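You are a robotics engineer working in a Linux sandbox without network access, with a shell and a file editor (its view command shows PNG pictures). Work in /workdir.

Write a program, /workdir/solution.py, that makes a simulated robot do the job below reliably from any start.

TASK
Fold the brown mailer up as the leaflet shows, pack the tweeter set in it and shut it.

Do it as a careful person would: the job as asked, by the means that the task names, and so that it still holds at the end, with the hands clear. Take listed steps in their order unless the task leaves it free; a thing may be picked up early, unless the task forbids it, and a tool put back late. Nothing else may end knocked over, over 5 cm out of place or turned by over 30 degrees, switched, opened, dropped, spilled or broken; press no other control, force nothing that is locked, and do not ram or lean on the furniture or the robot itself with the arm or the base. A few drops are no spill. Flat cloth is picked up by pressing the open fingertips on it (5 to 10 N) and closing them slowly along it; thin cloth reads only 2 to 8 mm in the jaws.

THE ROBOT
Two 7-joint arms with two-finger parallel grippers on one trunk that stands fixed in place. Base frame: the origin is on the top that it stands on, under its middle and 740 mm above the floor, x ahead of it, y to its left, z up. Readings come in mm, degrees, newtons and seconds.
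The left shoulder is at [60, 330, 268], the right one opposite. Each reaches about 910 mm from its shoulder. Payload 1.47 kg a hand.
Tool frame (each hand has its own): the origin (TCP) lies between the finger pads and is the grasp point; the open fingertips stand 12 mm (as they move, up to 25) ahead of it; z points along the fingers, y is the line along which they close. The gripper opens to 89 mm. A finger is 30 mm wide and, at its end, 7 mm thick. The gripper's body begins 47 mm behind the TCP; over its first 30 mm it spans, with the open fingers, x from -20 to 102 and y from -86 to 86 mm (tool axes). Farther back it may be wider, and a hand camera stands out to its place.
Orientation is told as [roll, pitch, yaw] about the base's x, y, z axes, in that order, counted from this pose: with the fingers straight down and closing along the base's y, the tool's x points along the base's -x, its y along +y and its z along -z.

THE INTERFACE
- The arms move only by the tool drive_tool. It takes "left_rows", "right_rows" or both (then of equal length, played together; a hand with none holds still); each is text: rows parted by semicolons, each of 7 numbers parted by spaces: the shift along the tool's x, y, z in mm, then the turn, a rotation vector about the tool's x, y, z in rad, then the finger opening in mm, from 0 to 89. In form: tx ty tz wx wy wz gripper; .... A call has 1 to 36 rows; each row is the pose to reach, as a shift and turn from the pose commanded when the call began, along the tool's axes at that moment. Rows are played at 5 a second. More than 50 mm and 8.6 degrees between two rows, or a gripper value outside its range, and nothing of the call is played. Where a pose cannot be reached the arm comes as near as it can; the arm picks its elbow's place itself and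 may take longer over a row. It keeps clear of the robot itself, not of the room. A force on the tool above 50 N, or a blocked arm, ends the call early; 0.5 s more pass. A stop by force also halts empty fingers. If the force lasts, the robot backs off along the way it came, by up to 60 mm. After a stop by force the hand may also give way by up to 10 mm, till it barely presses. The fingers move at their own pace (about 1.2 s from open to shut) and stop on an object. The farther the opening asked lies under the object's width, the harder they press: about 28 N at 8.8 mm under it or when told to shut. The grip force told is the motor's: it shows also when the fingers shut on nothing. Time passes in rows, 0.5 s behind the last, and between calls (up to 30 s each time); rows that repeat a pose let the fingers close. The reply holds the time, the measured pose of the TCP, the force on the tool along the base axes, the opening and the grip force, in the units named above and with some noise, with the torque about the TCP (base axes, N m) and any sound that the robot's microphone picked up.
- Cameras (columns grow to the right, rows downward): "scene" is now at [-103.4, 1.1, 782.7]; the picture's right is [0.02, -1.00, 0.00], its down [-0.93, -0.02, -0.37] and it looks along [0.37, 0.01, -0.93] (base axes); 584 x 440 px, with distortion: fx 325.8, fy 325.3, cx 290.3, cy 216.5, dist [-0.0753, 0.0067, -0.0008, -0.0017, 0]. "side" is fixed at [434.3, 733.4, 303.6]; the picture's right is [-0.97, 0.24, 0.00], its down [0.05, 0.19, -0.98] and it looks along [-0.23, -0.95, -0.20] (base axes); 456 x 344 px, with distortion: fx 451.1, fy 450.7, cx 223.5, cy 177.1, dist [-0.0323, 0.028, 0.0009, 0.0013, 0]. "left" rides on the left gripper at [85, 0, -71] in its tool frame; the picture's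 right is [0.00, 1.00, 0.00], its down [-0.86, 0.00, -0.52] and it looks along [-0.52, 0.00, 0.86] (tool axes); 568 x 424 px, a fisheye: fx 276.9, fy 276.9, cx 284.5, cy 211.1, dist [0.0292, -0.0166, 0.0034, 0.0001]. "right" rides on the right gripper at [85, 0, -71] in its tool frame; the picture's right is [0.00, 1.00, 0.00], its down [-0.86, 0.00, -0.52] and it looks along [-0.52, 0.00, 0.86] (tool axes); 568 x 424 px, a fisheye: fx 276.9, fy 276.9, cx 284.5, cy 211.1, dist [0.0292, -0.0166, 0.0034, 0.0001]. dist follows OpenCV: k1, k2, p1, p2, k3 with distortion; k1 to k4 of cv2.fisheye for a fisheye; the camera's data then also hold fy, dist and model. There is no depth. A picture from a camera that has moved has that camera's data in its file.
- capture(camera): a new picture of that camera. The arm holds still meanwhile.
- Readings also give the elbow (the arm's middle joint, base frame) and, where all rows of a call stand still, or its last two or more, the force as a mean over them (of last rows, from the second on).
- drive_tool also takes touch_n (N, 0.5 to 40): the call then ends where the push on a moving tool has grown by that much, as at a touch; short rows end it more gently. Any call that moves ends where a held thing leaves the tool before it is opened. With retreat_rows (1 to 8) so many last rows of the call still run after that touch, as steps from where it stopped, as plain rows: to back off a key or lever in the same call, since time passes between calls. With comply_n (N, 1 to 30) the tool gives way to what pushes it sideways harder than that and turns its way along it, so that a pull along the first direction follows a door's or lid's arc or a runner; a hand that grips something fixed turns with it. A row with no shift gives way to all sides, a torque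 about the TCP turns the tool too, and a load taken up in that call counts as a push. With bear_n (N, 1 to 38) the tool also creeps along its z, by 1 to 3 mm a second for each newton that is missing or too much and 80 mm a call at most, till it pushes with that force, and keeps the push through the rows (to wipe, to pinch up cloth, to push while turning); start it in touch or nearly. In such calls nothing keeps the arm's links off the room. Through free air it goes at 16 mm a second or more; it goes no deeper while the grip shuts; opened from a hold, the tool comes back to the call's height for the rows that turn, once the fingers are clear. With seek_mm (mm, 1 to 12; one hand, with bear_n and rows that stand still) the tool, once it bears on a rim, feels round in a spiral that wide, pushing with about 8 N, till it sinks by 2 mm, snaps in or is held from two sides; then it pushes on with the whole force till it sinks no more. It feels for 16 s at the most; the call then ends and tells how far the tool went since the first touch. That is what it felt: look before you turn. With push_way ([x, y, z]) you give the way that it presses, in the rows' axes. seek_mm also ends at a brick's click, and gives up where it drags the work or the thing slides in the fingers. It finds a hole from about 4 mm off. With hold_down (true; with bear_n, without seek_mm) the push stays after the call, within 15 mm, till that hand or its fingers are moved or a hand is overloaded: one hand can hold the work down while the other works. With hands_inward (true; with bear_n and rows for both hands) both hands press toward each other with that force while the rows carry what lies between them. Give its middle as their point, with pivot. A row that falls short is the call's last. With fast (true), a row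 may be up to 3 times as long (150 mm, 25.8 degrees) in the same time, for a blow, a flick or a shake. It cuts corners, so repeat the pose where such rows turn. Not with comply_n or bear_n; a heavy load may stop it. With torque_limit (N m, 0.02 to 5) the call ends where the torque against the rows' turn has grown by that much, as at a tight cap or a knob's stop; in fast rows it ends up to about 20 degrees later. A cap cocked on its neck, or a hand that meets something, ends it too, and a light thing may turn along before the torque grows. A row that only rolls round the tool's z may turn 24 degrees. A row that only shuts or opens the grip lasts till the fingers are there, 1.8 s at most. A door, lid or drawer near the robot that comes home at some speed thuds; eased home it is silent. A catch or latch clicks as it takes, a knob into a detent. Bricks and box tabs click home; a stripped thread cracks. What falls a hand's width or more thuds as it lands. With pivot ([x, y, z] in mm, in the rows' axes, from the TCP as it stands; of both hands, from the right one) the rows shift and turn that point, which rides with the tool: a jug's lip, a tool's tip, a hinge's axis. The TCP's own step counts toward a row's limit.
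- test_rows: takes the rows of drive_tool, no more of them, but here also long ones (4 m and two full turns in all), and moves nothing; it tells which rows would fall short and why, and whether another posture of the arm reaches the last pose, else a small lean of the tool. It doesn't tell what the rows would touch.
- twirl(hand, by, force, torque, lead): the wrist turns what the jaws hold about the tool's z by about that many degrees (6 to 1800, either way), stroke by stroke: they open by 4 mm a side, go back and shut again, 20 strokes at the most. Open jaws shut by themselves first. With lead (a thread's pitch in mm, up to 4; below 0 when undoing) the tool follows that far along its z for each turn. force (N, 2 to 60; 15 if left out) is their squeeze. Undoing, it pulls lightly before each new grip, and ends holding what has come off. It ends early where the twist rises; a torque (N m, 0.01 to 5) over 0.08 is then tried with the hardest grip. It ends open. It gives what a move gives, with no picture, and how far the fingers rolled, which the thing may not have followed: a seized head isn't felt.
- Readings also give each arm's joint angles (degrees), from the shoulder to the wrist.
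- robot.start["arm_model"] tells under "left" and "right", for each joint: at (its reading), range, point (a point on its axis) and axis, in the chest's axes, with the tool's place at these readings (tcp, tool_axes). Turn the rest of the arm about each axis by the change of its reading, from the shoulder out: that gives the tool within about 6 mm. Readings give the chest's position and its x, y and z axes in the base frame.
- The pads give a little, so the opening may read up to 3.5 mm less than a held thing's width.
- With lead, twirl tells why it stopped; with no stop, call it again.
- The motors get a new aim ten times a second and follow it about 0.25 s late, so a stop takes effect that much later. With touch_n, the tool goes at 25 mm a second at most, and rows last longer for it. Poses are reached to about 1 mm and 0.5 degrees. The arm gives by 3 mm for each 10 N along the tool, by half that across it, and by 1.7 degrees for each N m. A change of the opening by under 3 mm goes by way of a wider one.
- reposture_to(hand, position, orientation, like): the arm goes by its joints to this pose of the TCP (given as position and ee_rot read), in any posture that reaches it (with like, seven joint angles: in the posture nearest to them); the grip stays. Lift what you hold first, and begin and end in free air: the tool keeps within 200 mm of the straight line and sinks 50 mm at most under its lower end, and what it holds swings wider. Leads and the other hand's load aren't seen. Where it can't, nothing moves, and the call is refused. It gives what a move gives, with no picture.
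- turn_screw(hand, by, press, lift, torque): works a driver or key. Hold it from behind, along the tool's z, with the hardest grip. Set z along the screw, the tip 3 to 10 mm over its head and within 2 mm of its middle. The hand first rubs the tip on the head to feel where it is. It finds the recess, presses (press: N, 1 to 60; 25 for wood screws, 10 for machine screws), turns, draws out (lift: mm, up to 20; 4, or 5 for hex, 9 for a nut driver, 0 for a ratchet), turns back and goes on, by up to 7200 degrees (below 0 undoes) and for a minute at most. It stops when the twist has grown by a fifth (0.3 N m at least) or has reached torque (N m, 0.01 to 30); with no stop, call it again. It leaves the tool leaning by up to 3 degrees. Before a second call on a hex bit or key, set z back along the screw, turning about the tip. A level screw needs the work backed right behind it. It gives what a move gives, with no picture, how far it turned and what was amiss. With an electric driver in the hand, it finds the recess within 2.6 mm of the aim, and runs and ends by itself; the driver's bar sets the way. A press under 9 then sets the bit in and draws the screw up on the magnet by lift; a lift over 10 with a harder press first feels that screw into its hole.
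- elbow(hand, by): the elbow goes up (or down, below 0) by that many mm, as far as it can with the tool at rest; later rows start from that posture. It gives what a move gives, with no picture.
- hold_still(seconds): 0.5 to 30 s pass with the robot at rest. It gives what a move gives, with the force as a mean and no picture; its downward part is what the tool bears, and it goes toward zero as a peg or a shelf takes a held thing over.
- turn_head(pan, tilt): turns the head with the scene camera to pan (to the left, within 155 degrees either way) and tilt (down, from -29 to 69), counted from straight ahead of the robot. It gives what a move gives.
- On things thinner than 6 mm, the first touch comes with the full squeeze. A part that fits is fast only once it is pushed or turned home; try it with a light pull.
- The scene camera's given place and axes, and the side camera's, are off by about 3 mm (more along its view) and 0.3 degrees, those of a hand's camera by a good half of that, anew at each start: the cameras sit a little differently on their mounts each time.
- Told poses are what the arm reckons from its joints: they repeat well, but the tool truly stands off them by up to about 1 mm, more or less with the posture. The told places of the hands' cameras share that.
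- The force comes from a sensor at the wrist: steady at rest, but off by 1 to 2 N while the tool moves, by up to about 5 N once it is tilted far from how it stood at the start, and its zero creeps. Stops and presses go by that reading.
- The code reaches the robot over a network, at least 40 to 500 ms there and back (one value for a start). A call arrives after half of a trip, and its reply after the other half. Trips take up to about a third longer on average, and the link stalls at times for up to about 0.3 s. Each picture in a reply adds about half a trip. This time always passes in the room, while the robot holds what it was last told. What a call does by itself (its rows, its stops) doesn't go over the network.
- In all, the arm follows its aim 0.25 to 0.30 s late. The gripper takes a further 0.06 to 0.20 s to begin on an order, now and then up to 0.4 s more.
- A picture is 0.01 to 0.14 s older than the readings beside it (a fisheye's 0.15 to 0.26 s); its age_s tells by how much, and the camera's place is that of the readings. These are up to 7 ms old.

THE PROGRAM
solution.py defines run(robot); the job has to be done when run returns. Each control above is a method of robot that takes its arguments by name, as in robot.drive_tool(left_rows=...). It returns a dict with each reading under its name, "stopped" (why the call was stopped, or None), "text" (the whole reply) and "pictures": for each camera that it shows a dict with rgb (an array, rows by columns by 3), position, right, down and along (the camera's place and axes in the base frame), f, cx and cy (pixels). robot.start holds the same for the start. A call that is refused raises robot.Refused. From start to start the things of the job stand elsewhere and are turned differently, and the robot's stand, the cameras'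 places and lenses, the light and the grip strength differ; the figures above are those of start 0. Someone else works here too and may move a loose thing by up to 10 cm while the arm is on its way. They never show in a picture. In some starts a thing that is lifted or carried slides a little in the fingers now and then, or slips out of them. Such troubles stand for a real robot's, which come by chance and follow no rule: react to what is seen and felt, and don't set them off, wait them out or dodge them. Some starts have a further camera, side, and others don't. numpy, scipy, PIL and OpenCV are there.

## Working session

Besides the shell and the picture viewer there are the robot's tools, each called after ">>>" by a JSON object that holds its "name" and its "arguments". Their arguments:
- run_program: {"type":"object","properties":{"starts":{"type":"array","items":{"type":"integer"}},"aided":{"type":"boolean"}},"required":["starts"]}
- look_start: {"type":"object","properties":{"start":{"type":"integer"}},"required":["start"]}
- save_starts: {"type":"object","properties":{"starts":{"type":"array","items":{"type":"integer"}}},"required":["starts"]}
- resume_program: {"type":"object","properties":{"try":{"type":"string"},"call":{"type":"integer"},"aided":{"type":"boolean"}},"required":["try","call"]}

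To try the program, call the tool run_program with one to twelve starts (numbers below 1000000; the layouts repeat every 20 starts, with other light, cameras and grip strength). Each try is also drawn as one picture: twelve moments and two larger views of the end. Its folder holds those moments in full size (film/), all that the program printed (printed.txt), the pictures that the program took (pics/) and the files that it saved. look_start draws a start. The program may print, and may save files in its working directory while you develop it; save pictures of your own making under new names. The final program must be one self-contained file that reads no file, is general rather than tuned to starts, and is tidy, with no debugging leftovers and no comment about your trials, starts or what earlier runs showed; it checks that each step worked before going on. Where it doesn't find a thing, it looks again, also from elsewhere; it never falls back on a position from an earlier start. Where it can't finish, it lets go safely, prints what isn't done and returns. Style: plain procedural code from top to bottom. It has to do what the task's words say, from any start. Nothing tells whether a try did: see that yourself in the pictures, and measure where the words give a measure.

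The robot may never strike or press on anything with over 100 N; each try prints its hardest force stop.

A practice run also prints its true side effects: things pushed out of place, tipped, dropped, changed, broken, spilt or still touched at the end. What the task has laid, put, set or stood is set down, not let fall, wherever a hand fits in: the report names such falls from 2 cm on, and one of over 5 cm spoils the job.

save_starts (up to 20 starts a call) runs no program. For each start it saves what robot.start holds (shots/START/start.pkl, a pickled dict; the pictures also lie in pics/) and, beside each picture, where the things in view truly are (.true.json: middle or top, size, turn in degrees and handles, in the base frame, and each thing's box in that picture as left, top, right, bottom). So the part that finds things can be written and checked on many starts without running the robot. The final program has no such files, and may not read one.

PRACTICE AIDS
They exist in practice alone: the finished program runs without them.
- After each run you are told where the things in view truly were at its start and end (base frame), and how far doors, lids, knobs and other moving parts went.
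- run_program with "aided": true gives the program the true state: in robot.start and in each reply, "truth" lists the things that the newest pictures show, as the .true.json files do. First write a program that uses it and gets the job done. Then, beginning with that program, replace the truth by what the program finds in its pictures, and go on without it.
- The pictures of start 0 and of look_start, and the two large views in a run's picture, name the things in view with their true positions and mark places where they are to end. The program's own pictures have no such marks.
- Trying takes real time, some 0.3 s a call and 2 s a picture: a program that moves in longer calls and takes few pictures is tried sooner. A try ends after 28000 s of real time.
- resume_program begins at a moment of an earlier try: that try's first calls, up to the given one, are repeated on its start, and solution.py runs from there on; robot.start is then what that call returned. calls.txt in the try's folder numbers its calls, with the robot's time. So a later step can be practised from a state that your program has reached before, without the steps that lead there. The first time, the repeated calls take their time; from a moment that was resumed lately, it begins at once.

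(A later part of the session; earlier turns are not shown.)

>>> {"name": "run_program", "arguments": {"starts": [3,7,16,19,5,10], "aided": true}}

```text
start 3: the program ran to its end; ended at 1573 s after 682 calls; force stops 1, the hardest at 50 N; side effects: pressed on wally- with the arm or base; picture: runs/060_start3/film.png
truly, at the start (base frame, mm): brown mailer middle [140.0, -47.0, 2.0], turned 106.0 degrees; tweeter set middle [186.0, 316.0, 19.0], turned -46.0 degrees; brown mailer inside top [136.0, -48.0, 3.0], turned 106.0 degrees; brown mailer left front ear middle [252.0, -139.0, 2.0], turned to -0.0 degrees (shut 90.0, open 0.0); brown mailer left inner wall middle [191.0, -223.0, 2.0], turned to 0.0 degrees (shut 90.0, open 0.0); brown mailer left wall top middle [183.0, -195.0, 2.0], turned to 0.0 degrees (shut 90.0, open 0.0); brown mailer left outer wall middle [175.0, -167.0, 2.0], turned to -0.0 degrees (shut 90.0, open 0.0); brown mailer right front ear middle [185.0, 91.0, 2.0], turned to -0.0 degrees (shut 90.0, open 0.0)
truly, at the end (base frame, mm): brown mailer middle [304.0, -51.0, 2.0], turned -89.0 degrees; tweeter set middle [300.0, -47.0, 22.0], turned -89.0 degrees; brown mailer inside top [308.0, -51.0, 3.0], turned -89.0 degrees; brown mailer right wall top middle [306.0, -146.0, 55.0], turned to 80.1 degrees (shut 90.0, open 0.0); brown mailer right lid wing middle [307.0, -136.0, 40.0], turned to 95.7 degrees (shut 90.0, open 0.0); brown mailer right outer wall middle [306.0, -150.0, 28.0], turned to 89.5 degrees (shut 90.0, open 0.0); brown mailer right inner wall middle [306.0, -143.0, 30.0], turned to 99.0 degrees (shut 90.0, open 0.0); brown mailer right front ear middle [274.0, -147.0, 27.0],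 turned to 89.5 degrees (shut 90.0, open 0.0); brown mailer right back ear middle [339.0, -146.0, 28.0], turned to 89.5 degrees (shut 90.0, open 0.0); brown mailer lid middle [308.0, -51.0, 59.0], turned to 87.5 degrees (shut 90.0, open 0.0); brown mailer left wall top middle [302.0, 44.0, 55.0], turned to 81.2 degrees (shut 90.0, open 0.0); brown mailer tuck flap middle [252.0, -52.0, 40.0], turned to 91.2 degrees (shut 90.0, open 0.0); brown mailer left outer wall middle [302.0, 47.0, 28.0], turned to 89.5 degrees (shut 90.0, open 0.0); brown mailer left lid wing middle [303.0, 36.0, 40.0], turned to 90.6 degrees (shut 90.0, open 0.0); brown mailer front wall middle [248.0, -52.0, 28.0], turned to 90.1 degrees (shut 90.0, open 0.0); brown mailer back wall middle [362.0, -50.0, 28.0], turned to 87.8 degrees (shut 90.0, open 0.0)
truly, parts that move: brown mailer left front ear turns from 90 (shut) to 0 (open) degrees: -0 at the start, -58 to 147.6 on the way, 89.5 at the end; brown mailer left inner wall turns from 90 (shut) to 0 (open) degrees: 0 at the start, -0.5 to 109.5 on the way, 97.9 at the end; brown mailer left wall top turns from 90 (shut) to 0 (open) degrees: 0 at the start, -0.5 to 98.2 on the way, 81.2 at the end; brown mailer left outer wall turns from 90 (shut) to 0 (open) degrees: -0 at the start, -0 to 90.5 on the way, 89.5 at the end; brown mailer right front ear turns from 90 (shut) to 0 (open) degrees: -0 at the start, -58 to 151.2 on the way, 89.5 at the end; brown mailer left back ear turns from 90 (shut) to 0 (open) degrees: 0 at the start, -27.8 to 149.6 on the way, 89.5 at the end; brown mailer front wall turns from 90 (shut) to 0 (open) degrees: 0 at the start, 0 to 154.5 on the way, 90.1 at the end; brown mailer left lid wing turns from 90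 (shut) to 0 (open) degrees: 0 at the start, 0 to 164.5 on the way, 90.6 at the end
raising the back wall: the left hand fell 69 mm short; trying again
raising the back wall: the left hand fell 76 mm short; trying again
folding a back ear in: the fingers felt no ear; trying again
folding a front ear in: the fingers felt no ear; trying again
rolling a side wall: the fingers found no edge to push on; trying again
shutting the lid: stopped in row 5 (right hand): the arm was blocked (forearm on something outside); trying again
shutting the lid: stopped in row 4 (right hand): the arm was blocked (forearm on something outside); trying again
The tweeter set is packed and the mailer is shut.

start 7: the program ran to its end; ended at 1256 s after 555 calls; force stops 0; side effects: none; picture: runs/060_start7/film.png
truly, at the start (base frame, mm): brown mailer middle [246.0, -151.0, 2.0], turned 79.0 degrees; tweeter set middle [205.0, 242.0, 19.0], turned 65.0 degrees; brown mailer inside top [242.0, -150.0, 3.0], turned 79.0 degrees; brown mailer right inner wall middle [280.0, 30.0, 2.0], turned to 0.0 degrees (shut 90.0, open 0.0); brown mailer left front ear middle [305.0, -283.0, 2.0], turned to -0.0 degrees (shut 90.0, open 0.0); brown mailer right wall top middle [275.0, 1.0, 2.0], turned to 0.0 degrees (shut 90.0, open 0.0); brown mailer right front ear middle [349.0, -48.0, 2.0], turned to -0.0 degrees (shut 90.0, open 0.0); brown mailer right outer wall middle [269.0, -28.0, 2.0], turned to -0.0 degrees (shut 90.0, open 0.0); brown mailer front wall middle [328.0, -166.0, 2.0], turned to 0.0 degrees (shut 90.0, open 0.0); brown mailer left wall top middle [218.0, -303.0, 2.0], turned to 0.0 degrees (shut 90.0, open 0.0); brown mailer left outer wall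 middle [224.0, -274.0, 2.0], turned to -0.0 degrees (shut 90.0, open 0.0); brown mailer left inner wall middle [213.0, -332.0, 2.0], turned to 0.0 degrees (shut 90.0, open 0.0); brown mailer right back ear middle [188.0, -18.0, 2.0], turned to 0.0 degrees (shut 90.0, open 0.0); brown mailer left back ear middle [144.0, -254.0, 2.0], turned to 0.0 degrees (shut 90.0, open 0.0); brown mailer right lid wing middle [103.0, -16.0, 2.0], turned to 0.0 degrees (shut 90.0, open 0.0); brown mailer back wall middle [165.0, -136.0, 2.0], turned to -0.0 degrees (shut 90.0, open 0.0)
truly, at the end (base frame, mm): brown mailer middle [273.0, -54.0, 2.0], turned -90.0 degrees; tweeter set middle [269.0, -53.0, 22.0], turned 89.0 degrees; brown mailer inside top [277.0, -54.0, 3.0], turned -90.0 degrees; brown mailer right wall top middle [273.0, -149.0, 55.0], turned to 81.1 degrees (shut 90.0, open 0.0); brown mailer right outer wall middle [273.0, -152.0, 28.0], turned to 89.5 degrees (shut 90.0, open 0.0); brown mailer right back ear middle [306.0, -149.0, 28.0], turned to 89.5 degrees (shut 90.0, open 0.0); brown mailer right lid wing middle [276.0, -138.0, 34.0], turned to 97.6 degrees (shut 90.0, open 0.0); brown mailer right inner wall middle [273.0, -145.0, 30.0], turned to 98.0 degrees (shut 90.0, open 0.0); brown mailer right front ear middle [242.0, -149.0, 27.0], turned to 89.5 degrees (shut 90.0, open 0.0); brown mailer lid middle [276.0, -54.0, 53.0], turned to 94.1 degrees (shut 90.0, open 0.0); brown mailer left wall top middle [272.0, 42.0, 55.0], turned to 80.6 degrees (shut 90.0, open 0.0); brown mailer back wall middle [330.0, -53.0, 28.0], turned to 87.7 degrees (shut 90.0, open 0.0); brown mailer left outer wall middle [272.0, 45.0, 28.0], turned to 89.5 degrees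 (shut 90.0, open 0.0); brown mailer left back ear middle [305.0, 42.0, 28.0], turned to 89.5 degrees (shut 90.0, open 0.0); brown mailer tuck flap middle [220.0, -54.0, 28.0], turned to 85.1 degrees (shut 90.0, open 0.0); brown mailer front wall middle [216.0, -54.0, 28.0], turned to 90.1 degrees (shut 90.0, open 0.0)
truly, parts that move: brown mailer right inner wall turns from 90 (shut) to 0 (open) degrees: 0 at the start, -0.9 to 109.3 on the way, 98 at the end; brown mailer left front ear turns from 90 (shut) to 0 (open) degrees: -0 at the start, -57.5 to 150 on the way, 89.5 at the end; brown mailer right wall top turns from 90 (shut) to 0 (open) degrees: 0 at the start, 0 to 97.7 on the way, 81.1 at the end; brown mailer right front ear turns from 90 (shut) to 0 (open) degrees: -0 at the start, -57.5 to 146.9 on the way, 89.5 at the end; brown mailer right outer wall turns from 90 (shut) to 0 (open) degrees: -0 at the start, -0 to 90.5 on the way, 89.5 at the end; brown mailer front wall turns from 90 (shut) to 0 (open) degrees: 0 at the start, 0 to 154.3 on the way, 90.1 at the end; brown mailer left wall top turns from 90 (shut) to 0 (open) degrees: 0 at the start, -0.6 to 98.1 on the way, 80.6 at the end; brown mailer left outer wall turns from 90 (shut) to 0 (open) degrees: -0 at the start, -0 to 90.5 on the way, 89.5 at the end
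bringing the blank within reach: stopped in row 4 (right hand): the arm was blocked (arm near the robot's body); trying again
raising the back wall: the left hand fell 63 mm short; trying again
folding a back ear in: the fingers felt no ear; trying again
folding a front ear in: the fingers felt no ear; trying again
folding a back ear in: the fingers felt no ear; trying again
The tweeter set is packed and the mailer is shut.

start 16: the program ran to its end; ended at 304 s after 156 calls; force stops 0; side effects: none; picture: runs/060_start16/film.png
truly, at the start (base frame, mm): brown mailer middle [87.0, 169.0, 2.0], turned -88.0 degrees; tweeter set middle [215.0, -81.0, 19.0], turned -6.0 degrees; brown mailer inside top [91.0, 169.0, 3.0], turned -88.0 degrees; leaflet middle [468.0, 142.0, 133.0], turned -94.0 degrees; brown mailer right lid wing middle [257.0, 69.0, 2.0], turned to 0.0 degrees (shut 90.0, open 0.0); brown mailer tuck flap middle [329.0, 178.0, 2.0], turned to -0.0 degrees (shut 90.0, open 0.0); brown mailer lid middle [251.0, 175.0, 2.0], turned to -0.0 degrees (shut 90.0, open 0.0); brown mailer left lid wing middle [248.0, 281.0, 2.0], turned to 0.0 degrees (shut 90.0, open 0.0); tape dispenser middle [440.0, 680.0, 36.0], turned -75.0 degrees; brown mailer right back ear middle [173.0, 52.0, 2.0], turned to 0.0 degrees (shut 90.0, open 0.0); brown mailer left back ear middle [164.0, 292.0, 2.0], turned to 0.0 degrees (shut 90.0, open 0.0); brown mailer back wall middle [170.0, 172.0, 2.0], turned to -0.0 degrees (shut 90.0, open 0.0); brown mailer left inner wall middle [80.0, 353.0, 2.0], turned to 0.0 degrees (shut 90.0, open 0.0); brown mailer right outer wall middle [92.0, 44.0, 2.0], turned to -0.0 degrees (shut 90.0, open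 0.0); brown mailer right wall top middle [93.0, 14.0, 2.0], turned to 0.0 degrees (shut 90.0, open 0.0); brown mailer left wall top middle [81.0, 324.0, 2.0], turned to 0.0 degrees (shut 90.0, open 0.0)
truly, at the end (base frame, mm): brown mailer middle [87.0, 169.0, 2.0], turned -88.0 degrees; tweeter set middle [239.0, -346.0, 19.0], turned 0.0 degrees; brown mailer inside top [91.0, 169.0, 3.0], turned -88.0 degrees; brown mailer left lid wing middle [249.0, 282.0, 2.0], turned to 0.1 degrees (shut 90.0, open 0.0); duct tape middle [440.0, -270.0, 24.0], turned -90.0 degrees; leaflet middle [468.0, 142.0, 133.0], turned -94.0 degrees; brown mailer tuck flap middle [329.0, 178.0, 2.0], turned to 0.0 degrees (shut 90.0, open 0.0); brown mailer lid middle [251.0, 175.0, 2.0], turned to 0.0 degrees (shut 90.0, open 0.0); brown mailer left back ear middle [164.0, 292.0, 2.0], turned to 0.0 degrees (shut 90.0, open 0.0); brown mailer back wall middle [170.0, 172.0, 2.0], turned to -0.0 degrees (shut 90.0, open 0.0); brown mailer left outer wall middle [82.0, 294.0, 2.0], turned to 0.0 degrees (shut 90.0, open 0.0); brown mailer left wall top middle [81.0, 324.0, 2.0], turned to -0.0 degrees (shut 90.0, open 0.0); brown mailer right lid wing middle [257.0, 69.0, 2.0], turned to 0.0 degrees (shut 90.0, open 0.0); brown mailer left inner wall middle [80.0, 353.0, 2.0], turned to -0.0 degrees (shut 90.0, open 0.0); brown mailer right back ear middle [173.0, 53.0, 2.0], turned to 0.0 degrees (shut 90.0, open 0.0); brown mailer left front ear middle [1.0, 285.0, 2.0], turned to 0.0 degrees (shut 90.0, open 0.0)
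truly, parts that move: brown mailer right lid wing turns from 90 (shut) to 0 (open) degrees: 0 at the start, 0 to 0 on the way, 0 at the end; brown mailer tuck flap turns from 90 (shut) to 0 (open) degrees: -0 at the start, -0 to -0 on the way, 0 at the end; brown mailer lid turns from 90 (shut) to 0 (open) degrees: -0 at the start, -0 to -0 on the way, 0 at the end; brown mailer left lid wing turns from 90 (shut) to 0 (open) degrees: 0 at the start, 0 to 0.1 on the way, 0.1 at the end; brown mailer right back ear turns from 90 (shut) to 0 (open) degrees: 0 at the start, 0 to 0 on the way, 0 at the end; brown mailer left back ear turns from 90 (shut) to 0 (open) degrees: 0 at the start, 0 to 0 on the way, 0 at the end; brown mailer back wall turns from 90 (shut) to 0 (open) degrees: -0 at the start, -0 to -0 on the way, -0 at the end; brown mailer left inner wall turns from 90 (shut) to 0 (open) degrees: 0 at the start, 0 to 0 on the way, -0 at the end
bringing the blank within reach: the right hand fell 166 mm short; trying again
bringing the blank within reach: the right hand fell 166 mm short; trying again
bringing the blank within reach: the right hand fell 167 mm short; trying again
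bringing the blank within reach: the right hand fell 168 mm short; trying again
bringing the blank within reach: the right hand fell 169 mm short; trying again
bringing the blank within reach: the right hand fell 169 mm short; trying again
bringing the blank within reach: the right hand fell 169 mm short; trying again
bringing the blank within reach: the right hand fell 171 mm short; trying again
bringing the blank within reach: the right hand fell 172 mm short; trying again
bringing the blank within reach: the right hand fell 173 mm short; trying again
bringing the blank within reach: the right hand fell 174 mm short; trying again
bringing the blank within reach: the right hand fell 175 mm short; trying again
Not done: bringing the blank within reach, and what follows it.

start 19: the program ran to its end; ended at 1175 s after 505 calls; force stops 0; side effects: none; picture: runs/060_start19/film.png
truly, at the start (base frame, mm): brown mailer middle [147.0, -83.0, 2.0], turned 100.0 degrees; tweeter set middle [0.0, 153.0, 19.0], turned 118.0 degrees; brown mailer inside top [143.0, -84.0, 3.0], turned 100.0 degrees; brown mailer right front ear middle [207.0, 49.0, 2.0], turned to -0.0 degrees (shut 90.0, open 0.0); brown mailer front wall middle [229.0, -69.0, 2.0], turned to 0.0 degrees (shut 90.0, open 0.0); brown mailer left front ear middle [249.0, -187.0, 2.0], turned to -0.0 degrees (shut 90.0, open 0.0); brown mailer left inner wall middle [179.0, -265.0, 2.0], turned to 0.0 degrees (shut 90.0, open 0.0); brown mailer left wall top middle [174.0, -236.0, 2.0], turned to 0.0 degrees (shut 90.0, open 0.0); brown mailer right outer wall middle [126.0, 40.0, 2.0], turned to -0.0 degrees (shut 90.0, open 0.0); brown mailer right wall top middle [120.0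, 69.0, 2.0], turned to 0.0 degrees (shut 90.0, open 0.0); brown mailer left outer wall middle [169.0, -207.0, 2.0], turned to -0.0 degrees (shut 90.0, open 0.0); brown mailer right inner wall middle [115.0, 98.0, 2.0], turned to 0.0 degrees (shut 90.0, open 0.0)
truly, at the end (base frame, mm): brown mailer middle [209.0, -69.0, 2.0], turned -80.0 degrees; tweeter set middle [226.0, 345.0, 19.0], turned -180.0 degrees; brown mailer inside top [213.0, -69.0, 3.0], turned -80.0 degrees; brown mailer right lid wing middle [305.0, -160.0, 108.0], turned to -0.9 degrees (shut 90.0, open 0.0); brown mailer tuck flap middle [302.0, -53.0, 183.0], turned to 1.2 degrees (shut 90.0, open 0.0); brown mailer right back ear middle [295.0, -175.0, 25.0], turned to -10.9 degrees (shut 90.0, open 0.0); brown mailer right inner wall middle [240.0, -251.0, 2.0], turned to -0.0 degrees (shut 90.0, open 0.0); brown mailer lid middle [287.0, -56.0, 107.0], turned to 0.5 degrees (shut 90.0, open 0.0); brown mailer right wall top middle [235.0, -222.0, 2.0], turned to -0.0 degrees (shut 90.0, open 0.0); brown mailer left lid wing middle [269.0, 49.0, 108.0], turned to 0.2 degrees (shut 90.0, open 0.0); brown mailer right outer wall middle [230.0, -192.0, 2.0], turned to 0.1 degrees (shut 90.0, open 0.0); brown mailer right front ear middle [158.0, -198.0, 23.0], turned to -20.3 degrees (shut 90.0, open 0.0); brown mailer back wall middle [270.0, -59.0, 28.0], turned to 77.8 degrees (shut 90.0, open 0.0); brown mailer left inner wall middle [178.0, 112.0, 2.0], turned to 0.1 degrees (shut 90.0, open 0.0); brown mailer front wall middle [146.0, -80.0, 27.0], turned to 74.3 degrees (shut 90.0, open 0.0); brown mailer left back ear middle [230.0, 31.0, 31.0], turned to 89.3 degrees (shut 90.0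, open 0.0)
truly, parts that move: brown mailer right front ear turns from 90 (shut) to 0 (open) degrees: -0 at the start, -51.8 to -0 on the way, -20.3 at the end; brown mailer front wall turns from 90 (shut) to 0 (open) degrees: 0 at the start, 0 to 152.7 on the way, 74.3 at the end; brown mailer left front ear turns from 90 (shut) to 0 (open) degrees: -0 at the start, -51.8 to 0.5 on the way, -20.3 at the end; brown mailer left inner wall turns from 90 (shut) to 0 (open) degrees: 0 at the start, 0 to 0.6 on the way, 0.1 at the end; brown mailer left wall top turns from 90 (shut) to 0 (open) degrees: 0 at the start, -0.5 to 0.6 on the way, -0.1 at the end; brown mailer right outer wall turns from 90 (shut) to 0 (open) degrees: -0 at the start, -0.4 to 0.5 on the way, 0.1 at the end; brown mailer right wall top turns from 90 (shut) to 0 (open) degrees: 0 at the start, 0 to 0 on the way, -0 at the end; brown mailer left outer wall turns from 90 (shut) to 0 (open) degrees: -0 at the start, -0.1 to 0.1 on the way, 0.1 at the end
bringing the blank within reach: stopped in row 4 (right hand): the arm was blocked (arm near the robot's body); trying again
folding the front wall up: the fingers found no edge to push on; trying again
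raising the back wall: the left hand fell 73 mm short; trying again
raising the back wall: the left hand fell 66 mm short; trying again
folding a front ear in: the right hand met something on its way in; trying again
folding a front ear in: the left hand fell 18 mm short; trying again
folding a front ear in: the left hand fell 17 mm short; trying again
Not done: folding a front ear in, and what follows it.

start 5: the program ran to its end; ended at 1508 s after 610 calls; force stops 2, the hardest at 50 N; side effects: none; picture: runs/060_start5/film.png
truly, at the start (base frame, mm): brown mailer middle [239.0, -241.0, 2.0], turned 71.0 degrees; tweeter set middle [171.0, 118.0, 19.0], turned -99.0 degrees; brown mailer inside top [236.0, -240.0, 3.0], turned 71.0 degrees; brown mailer right inner wall middle [298.0, -67.0, 2.0], turned to 0.0 degrees (shut 90.0, open 0.0); brown mailer right front ear middle [355.0, -154.0, 2.0], turned to -0.0 degrees (shut 90.0, open 0.0); brown mailer right wall top middle [289.0, -94.0, 2.0], turned to 0.0 degrees (shut 90.0, open 0.0); brown mailer right outer wall middle [279.0, -123.0, 2.0], turned to -0.0 degrees (shut 90.0, open 0.0); brown mailer left front ear middle [279.0, -381.0, 2.0], turned to -0.0 degrees (shut 90.0, open 0.0); brown mailer right back ear middle [200.0, -102.0, 2.0], turned to 0.0 degrees (shut 90.0, open 0.0); brown mailer front wall middle [318.0, -268.0, 2.0], turned to 0.0 degrees (shut 90.0, open 0.0); brown mailer left inner wall middle [180.0, -416.0, 2.0], turned to 0.0 degrees (shut 90.0, open 0.0); brown mailer left wall top middle [190.0, -388.0, 2.0], turned to 0.0 degrees (shut 90.0, open 0.0); brown mailer left outer wall middle [199.0, -359.0, 2.0], turned to -0.0 degrees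 (shut 90.0, open 0.0); brown mailer right lid wing middle [116.0, -87.0, 2.0], turned to 0.0 degrees (shut 90.0, open 0.0); brown mailer back wall middle [161.0, -214.0, 2.0], turned to -0.0 degrees (shut 90.0, open 0.0); brown mailer left back ear middle [124.0, -328.0, 2.0], turned to 0.0 degrees (shut 90.0, open 0.0)
truly, at the end (base frame, mm): brown mailer middle [266.0, -55.0, 2.0], turned -88.0 degrees; tweeter set middle [263.0, -51.0, 22.0], turned -88.0 degrees; brown mailer inside top [270.0, -55.0, 3.0], turned -88.0 degrees; brown mailer right wall top middle [270.0, -150.0, 55.0], turned to 80.5 degrees (shut 90.0, open 0.0); brown mailer right outer wall middle [271.0, -154.0, 28.0], turned to 89.5 degrees (shut 90.0, open 0.0); brown mailer right back ear middle [303.0, -149.0, 28.0], turned to 89.5 degrees (shut 90.0, open 0.0); brown mailer right lid wing middle [274.0, -140.0, 33.0], turned to 95.0 degrees (shut 90.0, open 0.0); brown mailer right inner wall middle [270.0, -147.0, 30.0], turned to 98.6 degrees (shut 90.0, open 0.0); brown mailer right front ear middle [239.0, -152.0, 27.0], turned to 89.5 degrees (shut 90.0, open 0.0); brown mailer lid middle [270.0, -55.0, 52.0], turned to 95.1 degrees (shut 90.0, open 0.0); brown mailer left wall top middle [262.0, 40.0, 55.0], turned to 80.6 degrees (shut 90.0, open 0.0); brown mailer back wall middle [324.0, -53.0, 28.0], turned to 87.2 degrees (shut 90.0, open 0.0); brown mailer left back ear middle [295.0, 41.0, 28.0], turned to 89.5 degrees (shut 90.0, open 0.0); brown mailer tuck flap middle [214.0, -57.0, 27.0], turned to 83.9 degrees (shut 90.0, open 0.0); brown mailer left outer wall middle [262.0, 43.0, 28.0], turned to 89.5 degrees (shut 90.0, open 0.0); brown mailer front wall middle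 [210.0, -58.0, 28.0], turned to 90.0 degrees (shut 90.0, open 0.0)
truly, parts that move: brown mailer right inner wall turns from 90 (shut) to 0 (open) degrees: 0 at the start, -1.2 to 109.4 on the way, 98.6 at the end; brown mailer right front ear turns from 90 (shut) to 0 (open) degrees: -0 at the start, -57.1 to 147.9 on the way, 89.5 at the end; brown mailer right wall top turns from 90 (shut) to 0 (open) degrees: 0 at the start, -0.1 to 98.3 on the way, 80.5 at the end; brown mailer right outer wall turns from 90 (shut) to 0 (open) degrees: -0 at the start, -0 to 90.5 on the way, 89.5 at the end; brown mailer left front ear turns from 90 (shut) to 0 (open) degrees: -0 at the start, -57.1 to 146.5 on the way, 89.5 at the end; brown mailer right back ear turns from 90 (shut) to 0 (open) degrees: 0 at the start, -27.8 to 154.8 on the way, 89.5 at the end; brown mailer front wall turns from 90 (shut) to 0 (open) degrees: 0 at the start, 0 to 154.2 on the way, 90 at the end; brown mailer left inner wall turns from 90 (shut) to 0 (open) degrees: 0 at the start, -0.3 to 109.7 on the way, 98.6 at the end
raising the back wall: the left hand fell 63 mm short; trying again
folding a back ear in: the right hand met something on its way in; trying again
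folding a back ear in: the fingers felt no ear; trying again
folding a front ear in: the fingers felt no ear; trying again
rolling a side wall: stopped in row 10 (right hand): the arm was blocked (arm near the robot's body); trying again
The tweeter set is packed and the mailer is shut.

start 10: the program ran to its end; ended at 675 s after 303 calls; force stops 1, the hardest at 50 N; side effects: none; picture: runs/060_start10/film.png
truly, at the start (base frame, mm): brown mailer middle [244.0, -150.0, 2.0], turned 95.0 degrees; tweeter set middle [102.0, 132.0, 19.0], turned 167.0 degrees; brown mailer inside top [240.0, -151.0, 3.0], turned 95.0 degrees; brown mailer left inner wall middle [261.0, -334.0, 2.0], turned to 0.0 degrees (shut 90.0, open 0.0); brown mailer left front ear middle [337.0, -262.0, 2.0], turned to -0.0 degrees (shut 90.0, open 0.0); brown mailer right front ear middle [315.0, -24.0, 2.0], turned to -0.0 degrees (shut 90.0, open 0.0); brown mailer left wall top middle [258.0, -305.0, 2.0], turned to 0.0 degrees (shut 90.0, open 0.0); brown mailer left outer wall middle [256.0, -275.0, 2.0], turned to -0.0 degrees (shut 90.0, open 0.0); brown mailer front wall middle [327.0, -143.0, 2.0], turned to -0.0 degrees (shut 90.0, open 0.0); brown mailer right outer wall middle [233.0, -26.0, 2.0], turned to -0.0 degrees (shut 90.0, open 0.0); brown mailer right wall top middle [230.0, 4.0, 2.0], turned to 0.0 degrees (shut 90.0, open 0.0); brown mailer right inner wall middle [227.0, 33.0, 2.0], turned to 0.0 degrees (shut 90.0, open 0.0); brown mailer left back ear middle [174.0, -277.0, 2.0], turned to 0.0 degrees (shut 90.0, open 0.0); brown mailer right back ear middle [152.0, -39.0, 2.0], turned to 0.0 degrees (shut 90.0, open 0.0)
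truly, at the end (base frame, mm): brown mailer middle [217.0, -216.0, 2.0], turned -27.0 degrees; tweeter set middle [238.0, 345.0, 19.0], turned 180.0 degrees; brown mailer inside top [219.0, -212.0, 3.0], turned -27.0 degrees; brown mailer right lid wing middle [359.0, -170.0, 100.0], turned to -1.1 degrees (shut 90.0, open 0.0); brown mailer tuck flap middle [279.0, -92.0, 168.0], turned to -3.8 degrees (shut 90.0, open 0.0); brown mailer lid middle [263.0, -123.0, 99.0], turned to 0.5 degrees (shut 90.0, open 0.0); brown mailer right front ear middle [292.0, -328.0, 27.0], turned to -23.6 degrees (shut 90.0, open 0.0); brown mailer right back ear middle [354.0, -209.0, 24.0], turned to 0.2 degrees (shut 90.0, open 0.0); brown mailer front wall middle [191.0, -266.0, 28.0], turned to 89.2 degrees (shut 90.0, open 0.0); brown mailer right outer wall middle [329.0, -272.0, 2.0], turned to 0.1 degrees (shut 90.0, open 0.0); brown mailer right wall top middle [355.0, -285.0, 2.0], turned to 0.4 degrees (shut 90.0, open 0.0); brown mailer right inner wall middle [382.0, -298.0, 2.0], turned to -0.0 degrees (shut 90.0, open 0.0); brown mailer back wall middle [248.0, -155.0, 26.0], turned to 64.1 degrees (shut 90.0, open 0.0); brown mailer left lid wing middle [169.0, -75.0, 100.0], turned to 0.4 degrees (shut 90.0, open 0.0); brown mailer left front ear middle [82.0, -221.0, 27.0], turned to -21.5 degrees (shut 90.0, open 0.0); brown mailer left back ear middle [140.0, -102.0, 24.0], turned to 0.4 degrees (shut 90.0, open 0.0)
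truly, parts that move: brown mailer left inner wall turns from 90 (shut) to 0 (open) degrees: 0 at the start, 0 to 0 on the way, -0 at the end; brown mailer left front ear turns from 90 (shut) to 0 (open) degrees: -0 at the start, -51.9 to -0 on the way, -21.5 at the end; brown mailer right front ear turns from 90 (shut) to 0 (open) degrees: -0 at the start, -51.9 to 0.1 on the way, -23.6 at the end; brown mailer left wall top turns from 90 (shut) to 0 (open) degrees: 0 at the start, 0 to 0.4 on the way, 0.2 at the end; brown mailer left outer wall turns from 90 (shut) to 0 (open) degrees: -0 at the start, -0.1 to 0.2 on the way, 0 at the end; brown mailer front wall turns from 90 (shut) to 0 (open) degrees: -0 at the start, -0 to 152.7 on the way, 89.2 at the end; brown mailer right outer wall turns from 90 (shut) to 0 (open) degrees: -0 at the start, -0.5 to 0.9 on the way, 0.1 at the end; brown mailer right wall top turns from 90 (shut) to 0 (open) degrees: 0 at the start, 0 to 0.8 on the way, 0.4 at the end
folding the front wall up: stopped in row 4 (left hand): the force on the tool passed its limit at 50 N (the readings are from after the stop); trying again
raising the back wall: the left hand fell 71 mm short; trying again
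raising the back wall: the left hand fell 140 mm short; trying again
setting the back wall upright: the left hand fell 193 mm short; trying again
setting the back wall upright: the left hand fell 191 mm short; trying again
setting the back wall upright: the left hand fell 192 mm short; trying again
Not done: setting the back wall upright, and what follows it.
```

```bash
cd /workdir; for s in 7; do echo "--- $s"; cut -c1-190 runs/060_start$s/log.txt; done
```

```text
--- 7
#9 16 tweeter [0.86, 0.9] 1.3s [208.1 241.7  65. ] err [ 3.1 -0.3  0. ]
#9 16 blank q [0.83] 0.3s model [ 246.5 -150.9   79.4] err [0.5 0.1 0.4]
#9 16 == STEP 1 moving the tweeter set aside
#9 16 grasp [ 0.   0.  17.4] [ 0.6 -0.  -0.8] cam [-0.8  0.  -0.6] [array([240., 345., 180.])]
#12 25 tweeter [0.74, 0.79] 0.1s [205.8 237.2  65. ] err [ 0.8 -4.8  0. ]
#20 41 tweeter [0.73, 0.75] 0.1s [243.1 346.9  -4. ] err [3.1 0.9 0. ]
#25 48 blank q [0.8] 0.2s model [ 247.1 -152.    79.4] err [ 1.1 -1.   0.4]
#25 48 == STEP 2 bringing the blank within reach
#25 48 drag [180.-80.j 287.-77.j] [320.-180.j 144.-182.j] to [ 208.  -145.    19.8] 0.1s
#39 81 blank q [0.79] 0.3s model [ 293.  -174.8   58.9] err [ 1.  -0.8 -0.1]
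#39 81 drag [220.-120.j 263. -29.j] [360.-240.j 103.-130.j] to [ 208. -145.    0.] 0.0s
#54 116 blank q [0.78] 0.2s model [ 305.3 -118.4   41.8] err [ 1.3 -0.4 -0.2]
#54 116 drag [160.-20.j 197.+50.j] [320.-160.j  99.-141.j] to [ 208. -145.    0.] 0.0s
#60 138 PRINT bringing the blank within reach: stopped in row 4 (right hand): the arm was blocked (arm near the robot's body); trying again
#68 151 blank q [0.8] 0.3s model [ 292.7 -100.7   23.6] err [ 0.7 -0.7 -0.4]
#68 151 drag [200.+20.j 146. -2.j] [360.-120.j 168.-214.j] to [ 208. -145.    0.] 0.0s
#84 189 blank q [0.77] 0.2s model [ 215.  -139.1   12. ] err [ 1.  -0.1 -0. ]
#84 189 drag [120.-40.j 150.-21.j] [260.-200.j 221.-222.j] to [ 208. -145.    0.] 0.0s
#98 222 blank q [0.8] 0.2s model [ 216.1 -142.1    0.7] err [ 1.1 -1.1 -0.3]
#100 222 blank q [0.83] 0.2s model [ 216.1 -142.1    0.7] err [ 1.1 -1.1 -0.3]
#118 269 calib q [0.96] 0.7s model [ 214.5 -141.7    0.6] err [-0.5 -0.7 -0.4]
#118 269 [-2.5 -0.2 -5.  -0.8  1.3 -3.9 -1.9 -0.1 -1.3 -1.  -0.4 -0.1]
#118 269 work x 270 far edge 380
#118 269 == STEP 3 folding the front wall up
#127 287 fitR q [0.98] 0.1s model [ 215.2 -143.4    0.9] err [-0.8 -0.4 -0.1]
#155 340 fitLR q [0.98] 0.6s model [ 212.4 -138.7    0.7] err [-0.6 -0.7 -0.3]
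#155 340 == STEP 4 raising the tuck flap
#164 358 fitL q [1.0] 0.1s model [ 213.2 -139.3    0.5] err [ 0.2 -2.3 -0.5] rfe=-34/-31
#187 397 fitLR q [0.97] 0.4s model [ 210.8 -143.9    2. ] err [-1.2 -0.9  0. ] TF=64/60 rfe=-34/-31
#187 397 == STEP 5 raising the back wall
#195 412 fitL q [0.99] 0.1s model [ 211.5 -144.5    2.1] err [-0.5 -1.5  0.1] TF=65/60 rfe=-34/-31
#203 435 PRINT raising the back wall: the left hand fell 63 mm short; trying again
#213 451 fitLR q [0.96] 0.7s model [ 212.  -163.7    2.1] err [-2.  -0.7  0.1] FW=94/91 BW=57/61 LID=7/1
#213 451 == STEP 6 setting the back wall upright
#232 493 fitR q [0.88] 0.1s model [271.8 -50.6 -89.9] err [-1.2 -0.6  0.1] LID=5/0
#244 535 fitLR q [0.96] 0.8s model [271.1 -49.5 -90.1] err [-0.9 -1.5 -0.1]
#244 535 == STEP 7 folding a back ear in
#254 554 fitL q [0.94] 0.1s model [271.4 -49.8 -90. ] err [-0.6 -1.8 -0. ] FW=87/84
#261 581 PRINT folding a back ear in: the fingers felt no ear; trying again
#272 600 fitLR q [0.9] 0.4s model [262.4 -53.2 -90.1] err [-0.6 -1.2 -0.1] rfe=-26/-23 lfe=-27/-23 lbe=85/91
#272 600 == STEP 8 folding a front ear in
#282 618 fitL q [0.97] 0.1s model [263.2 -53.2 -90.1] err [ 0.2 -1.2 -0.1] FW=79/76 lbe=85/91
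#289 643 PRINT folding a front ear in: the fingers felt no ear; trying again
#300 662 fitLR q [0.95] 0.4s model [259.2 -56.2 -90.9] err [ 0.2 -0.2  0.1] FW=78/75 lbe=85/91
#300 662 == STEP 9 folding a back ear in
#318 697 fitR q [0.94] 0.1s model [267.5  47.7 -90.8] err [ 2.5 -1.3 -0.8] lbe=85/91
#325 723 PRINT folding a back ear in: the fingers felt no ear; trying again
#336 742 fitLR q [0.94] 0.4s model [262.3  50.9 -91.1] err [ 0.3 -1.1 -0.1] FW=78/75 rbe=84/91 lbe=85/91
#336 742 == STEP 10 folding a front ear in
#346 760 fitR q [0.97] 0.1s model [264.   49.7 -91.3] err [ 1.  -2.3 -0.3] rbe=84/91 lbe=85/91
#357 795 fitR q [0.97] 0.3s model [264.4  49.3 -91.4] err [ 1.4 -2.7 -0.4] rbe=84/91 lbe=85/91
#357 795 == STEP 11 rolling a side wall
#367 824 fitR q [0.99] 0.1s model [265.3  49.5 -91.1] err [ 2.3 -2.5 -0.1] FW=89/86 rbe=84/91 lbe=85/91
#399 891 fitR q [0.98] 0.6s model [262.9  48.  -91.2] err [-0.1 -0.  -0.2] ro=85/90 lbe=85/91
#399 891 == STEP 12 rolling a side wall
#421 934 fitL q [0.99] 0.1s model [269.5 -43.  -90.1] err [-0.5 -1.  -0.1] ro=85/90 lbe=85/91
#431 962 fitL q [0.98] 0.1s model [269.3 -42.6 -90.3] err [ 0.3 -0.6 -0.3] ro=85/90 lbe=85/91
#465 1031 fitL q [0.98] 0.5s model [269.5 -42.4 -90.2] err [ 0.5 -1.4 -0.2] ro=85/90 lfe=86/90 lo=81/90
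#465 1031 == STEP 13 folding a wing in
#474 1047 fitL q [0.97] 0.1s model [270.5 -52.8 -90.6] err [-0.5 -1.8 -0.6] lfe=86/90 lo=80/90
#481 1073 fitL q [0.98] 0.3s model [271.  -53.  -91.5] err [-0.  -2.  -1.5] lfe=85/90 lo=79/90 lw=93/96
#481 1073 ASSIST
#481 1073 == STEP 14 folding a wing in
#491 1091 fitR q [0.95] 0.1s model [271.2 -52.3 -91.1] err [ 1.2 -1.3 -1.1]
#498 1115 fitR q [0.99] 0.3s model [271.7 -52.1 -91.2] err [ 0.7 -1.1 -1.2] ro=86/90 lo=92/90
#498 1115 == STEP 15 folding the tuck flap
#515 1156 fitLR q [0.96] 0.7s model [269.1 -52.8 -91. ] err [-0.9  0.2 -0. ] FW=93/90 BW=81/83 LID=-16/-22 TF=50/59
#515 1156 == STEP 16 packing the tweeter set
#515 1156 grasp [ 0.   0.  12.1] [ 0.2 -0.  -1. ] cam [-1.   0.  -0.2] [array([247.5, 137.7,  89. ]), array([244.1, -52.3,  89. ]), array([267.1, -52.7,  89. ])]
#517 1161 tweeter [0.75, 0.8] 0.1s [241. 345.  -4.] err [ 1. -1.  0.]
#527 1182 tweeter [0.7, 0.73] 0.1s [266.1 -49.7 -91. ] err [-0.9  2.3  1. ]
#527 1182 == STEP 17 shutting the lid
#555 1256 fitLR q [0.98] 0.6s model [271.3 -54.  -89.9] err [-1.7 -0.   0.1] FW=93/90 LID=88/94 TF=78/85 lo=95/90
#555 1256 PRINT The tweeter set is packed and the mailer is shut.
#555 1256 end
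```

```bash
cd /workdir; for s in 3 5 19 10; do echo "--- $s"; grep -B1 ASSIST runs/060_start$s/log.txt | grep -v "^--\|ASSIST" | cut -c1-200; grep -c fit runs/060_start$s/log.txt; grep "work x" runs/060_start$s/log.txt; done
```

```text
--- 3
#217 479 fitLR q [0.97] 0.5s model [ 206.2 -145.5    0.3] err [-1.8  0.5  0.3] FW=93/90 TF=49/59 rfe=-34/-31
#459 1036 fitR q [0.98] 0.1s model [267.9  50.1 -90.8] err [ 1.9 -0.9 -0.8] rfe=84/90 rbe=86/92 ro=7/0 rt=-5/6 ri=-5/1
#660 1510 fitLR q [0.99] 0.4s model [267.7 -49.6 -89.8] err [-2.3  0.4  0.2] FW=93/90 TF=84/95 rfe=85/90 rbe=83/90 lfe=84/90
33
#143 325 work x 270 far edge 330
--- 5
#212 497 fitLR q [0.97] 0.5s model [ 202.3 -137.3   -0.3] err [-0.7  1.7 -0.3] TF=72/58
#328 800 fitR q [0.96] 0.1s model [269.1  47.5 -91.3] err [ 4.1 -0.5 -1.3] BW=83/81 lbe=84/91
#486 1188 fitL q [0.97] 0.1s model [267.5 -48.  -89.3] err [ 0.5  5.  -0.3] rfe=83/90 lo=5/0 lt=-3/-0 li=-3/0
#519 1263 fitL q [0.97] 0.7s model [265.7 -48.8 -89.4] err [-0.3  1.2 -0.4] lo=79/90
30
#143 353 work x 270 far edge 380
--- 19
#233 517 fitLR q [0.91] 0.5s model [ 207.4 -148.6    0.9] err [-0.6 -0.6 -0.1] TF=49/60 rfe=-23/-27 lfe=-24/-27
#404 942 fitLR q [0.91] 0.5s model [217.8 -76.4 -70.4] err [-1.2  0.6 -0.4] FW=79/74 lfe=86/-20 lbe=86/89
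#441 1026 fitL q [0.88] 0.1s model [213.7 -69.8 -76.1] err [-1.3  1.2 -0.1] FW=77/90
#455 1061 fitLR q [0.92] 0.5s model [212.1 -72.  -76. ] err [-0.9  1.   0. ] FW=78/74 lfe=85/-20
#491 1143 fitL q [0.87] 0.1s model [209.8 -66.1 -80.4] err [-1.2  0.9 -0.4] FW=78/90
19
#116 285 work x 230 far edge 290
--- 10
13
#116 271 work x 270 far edge 330
```

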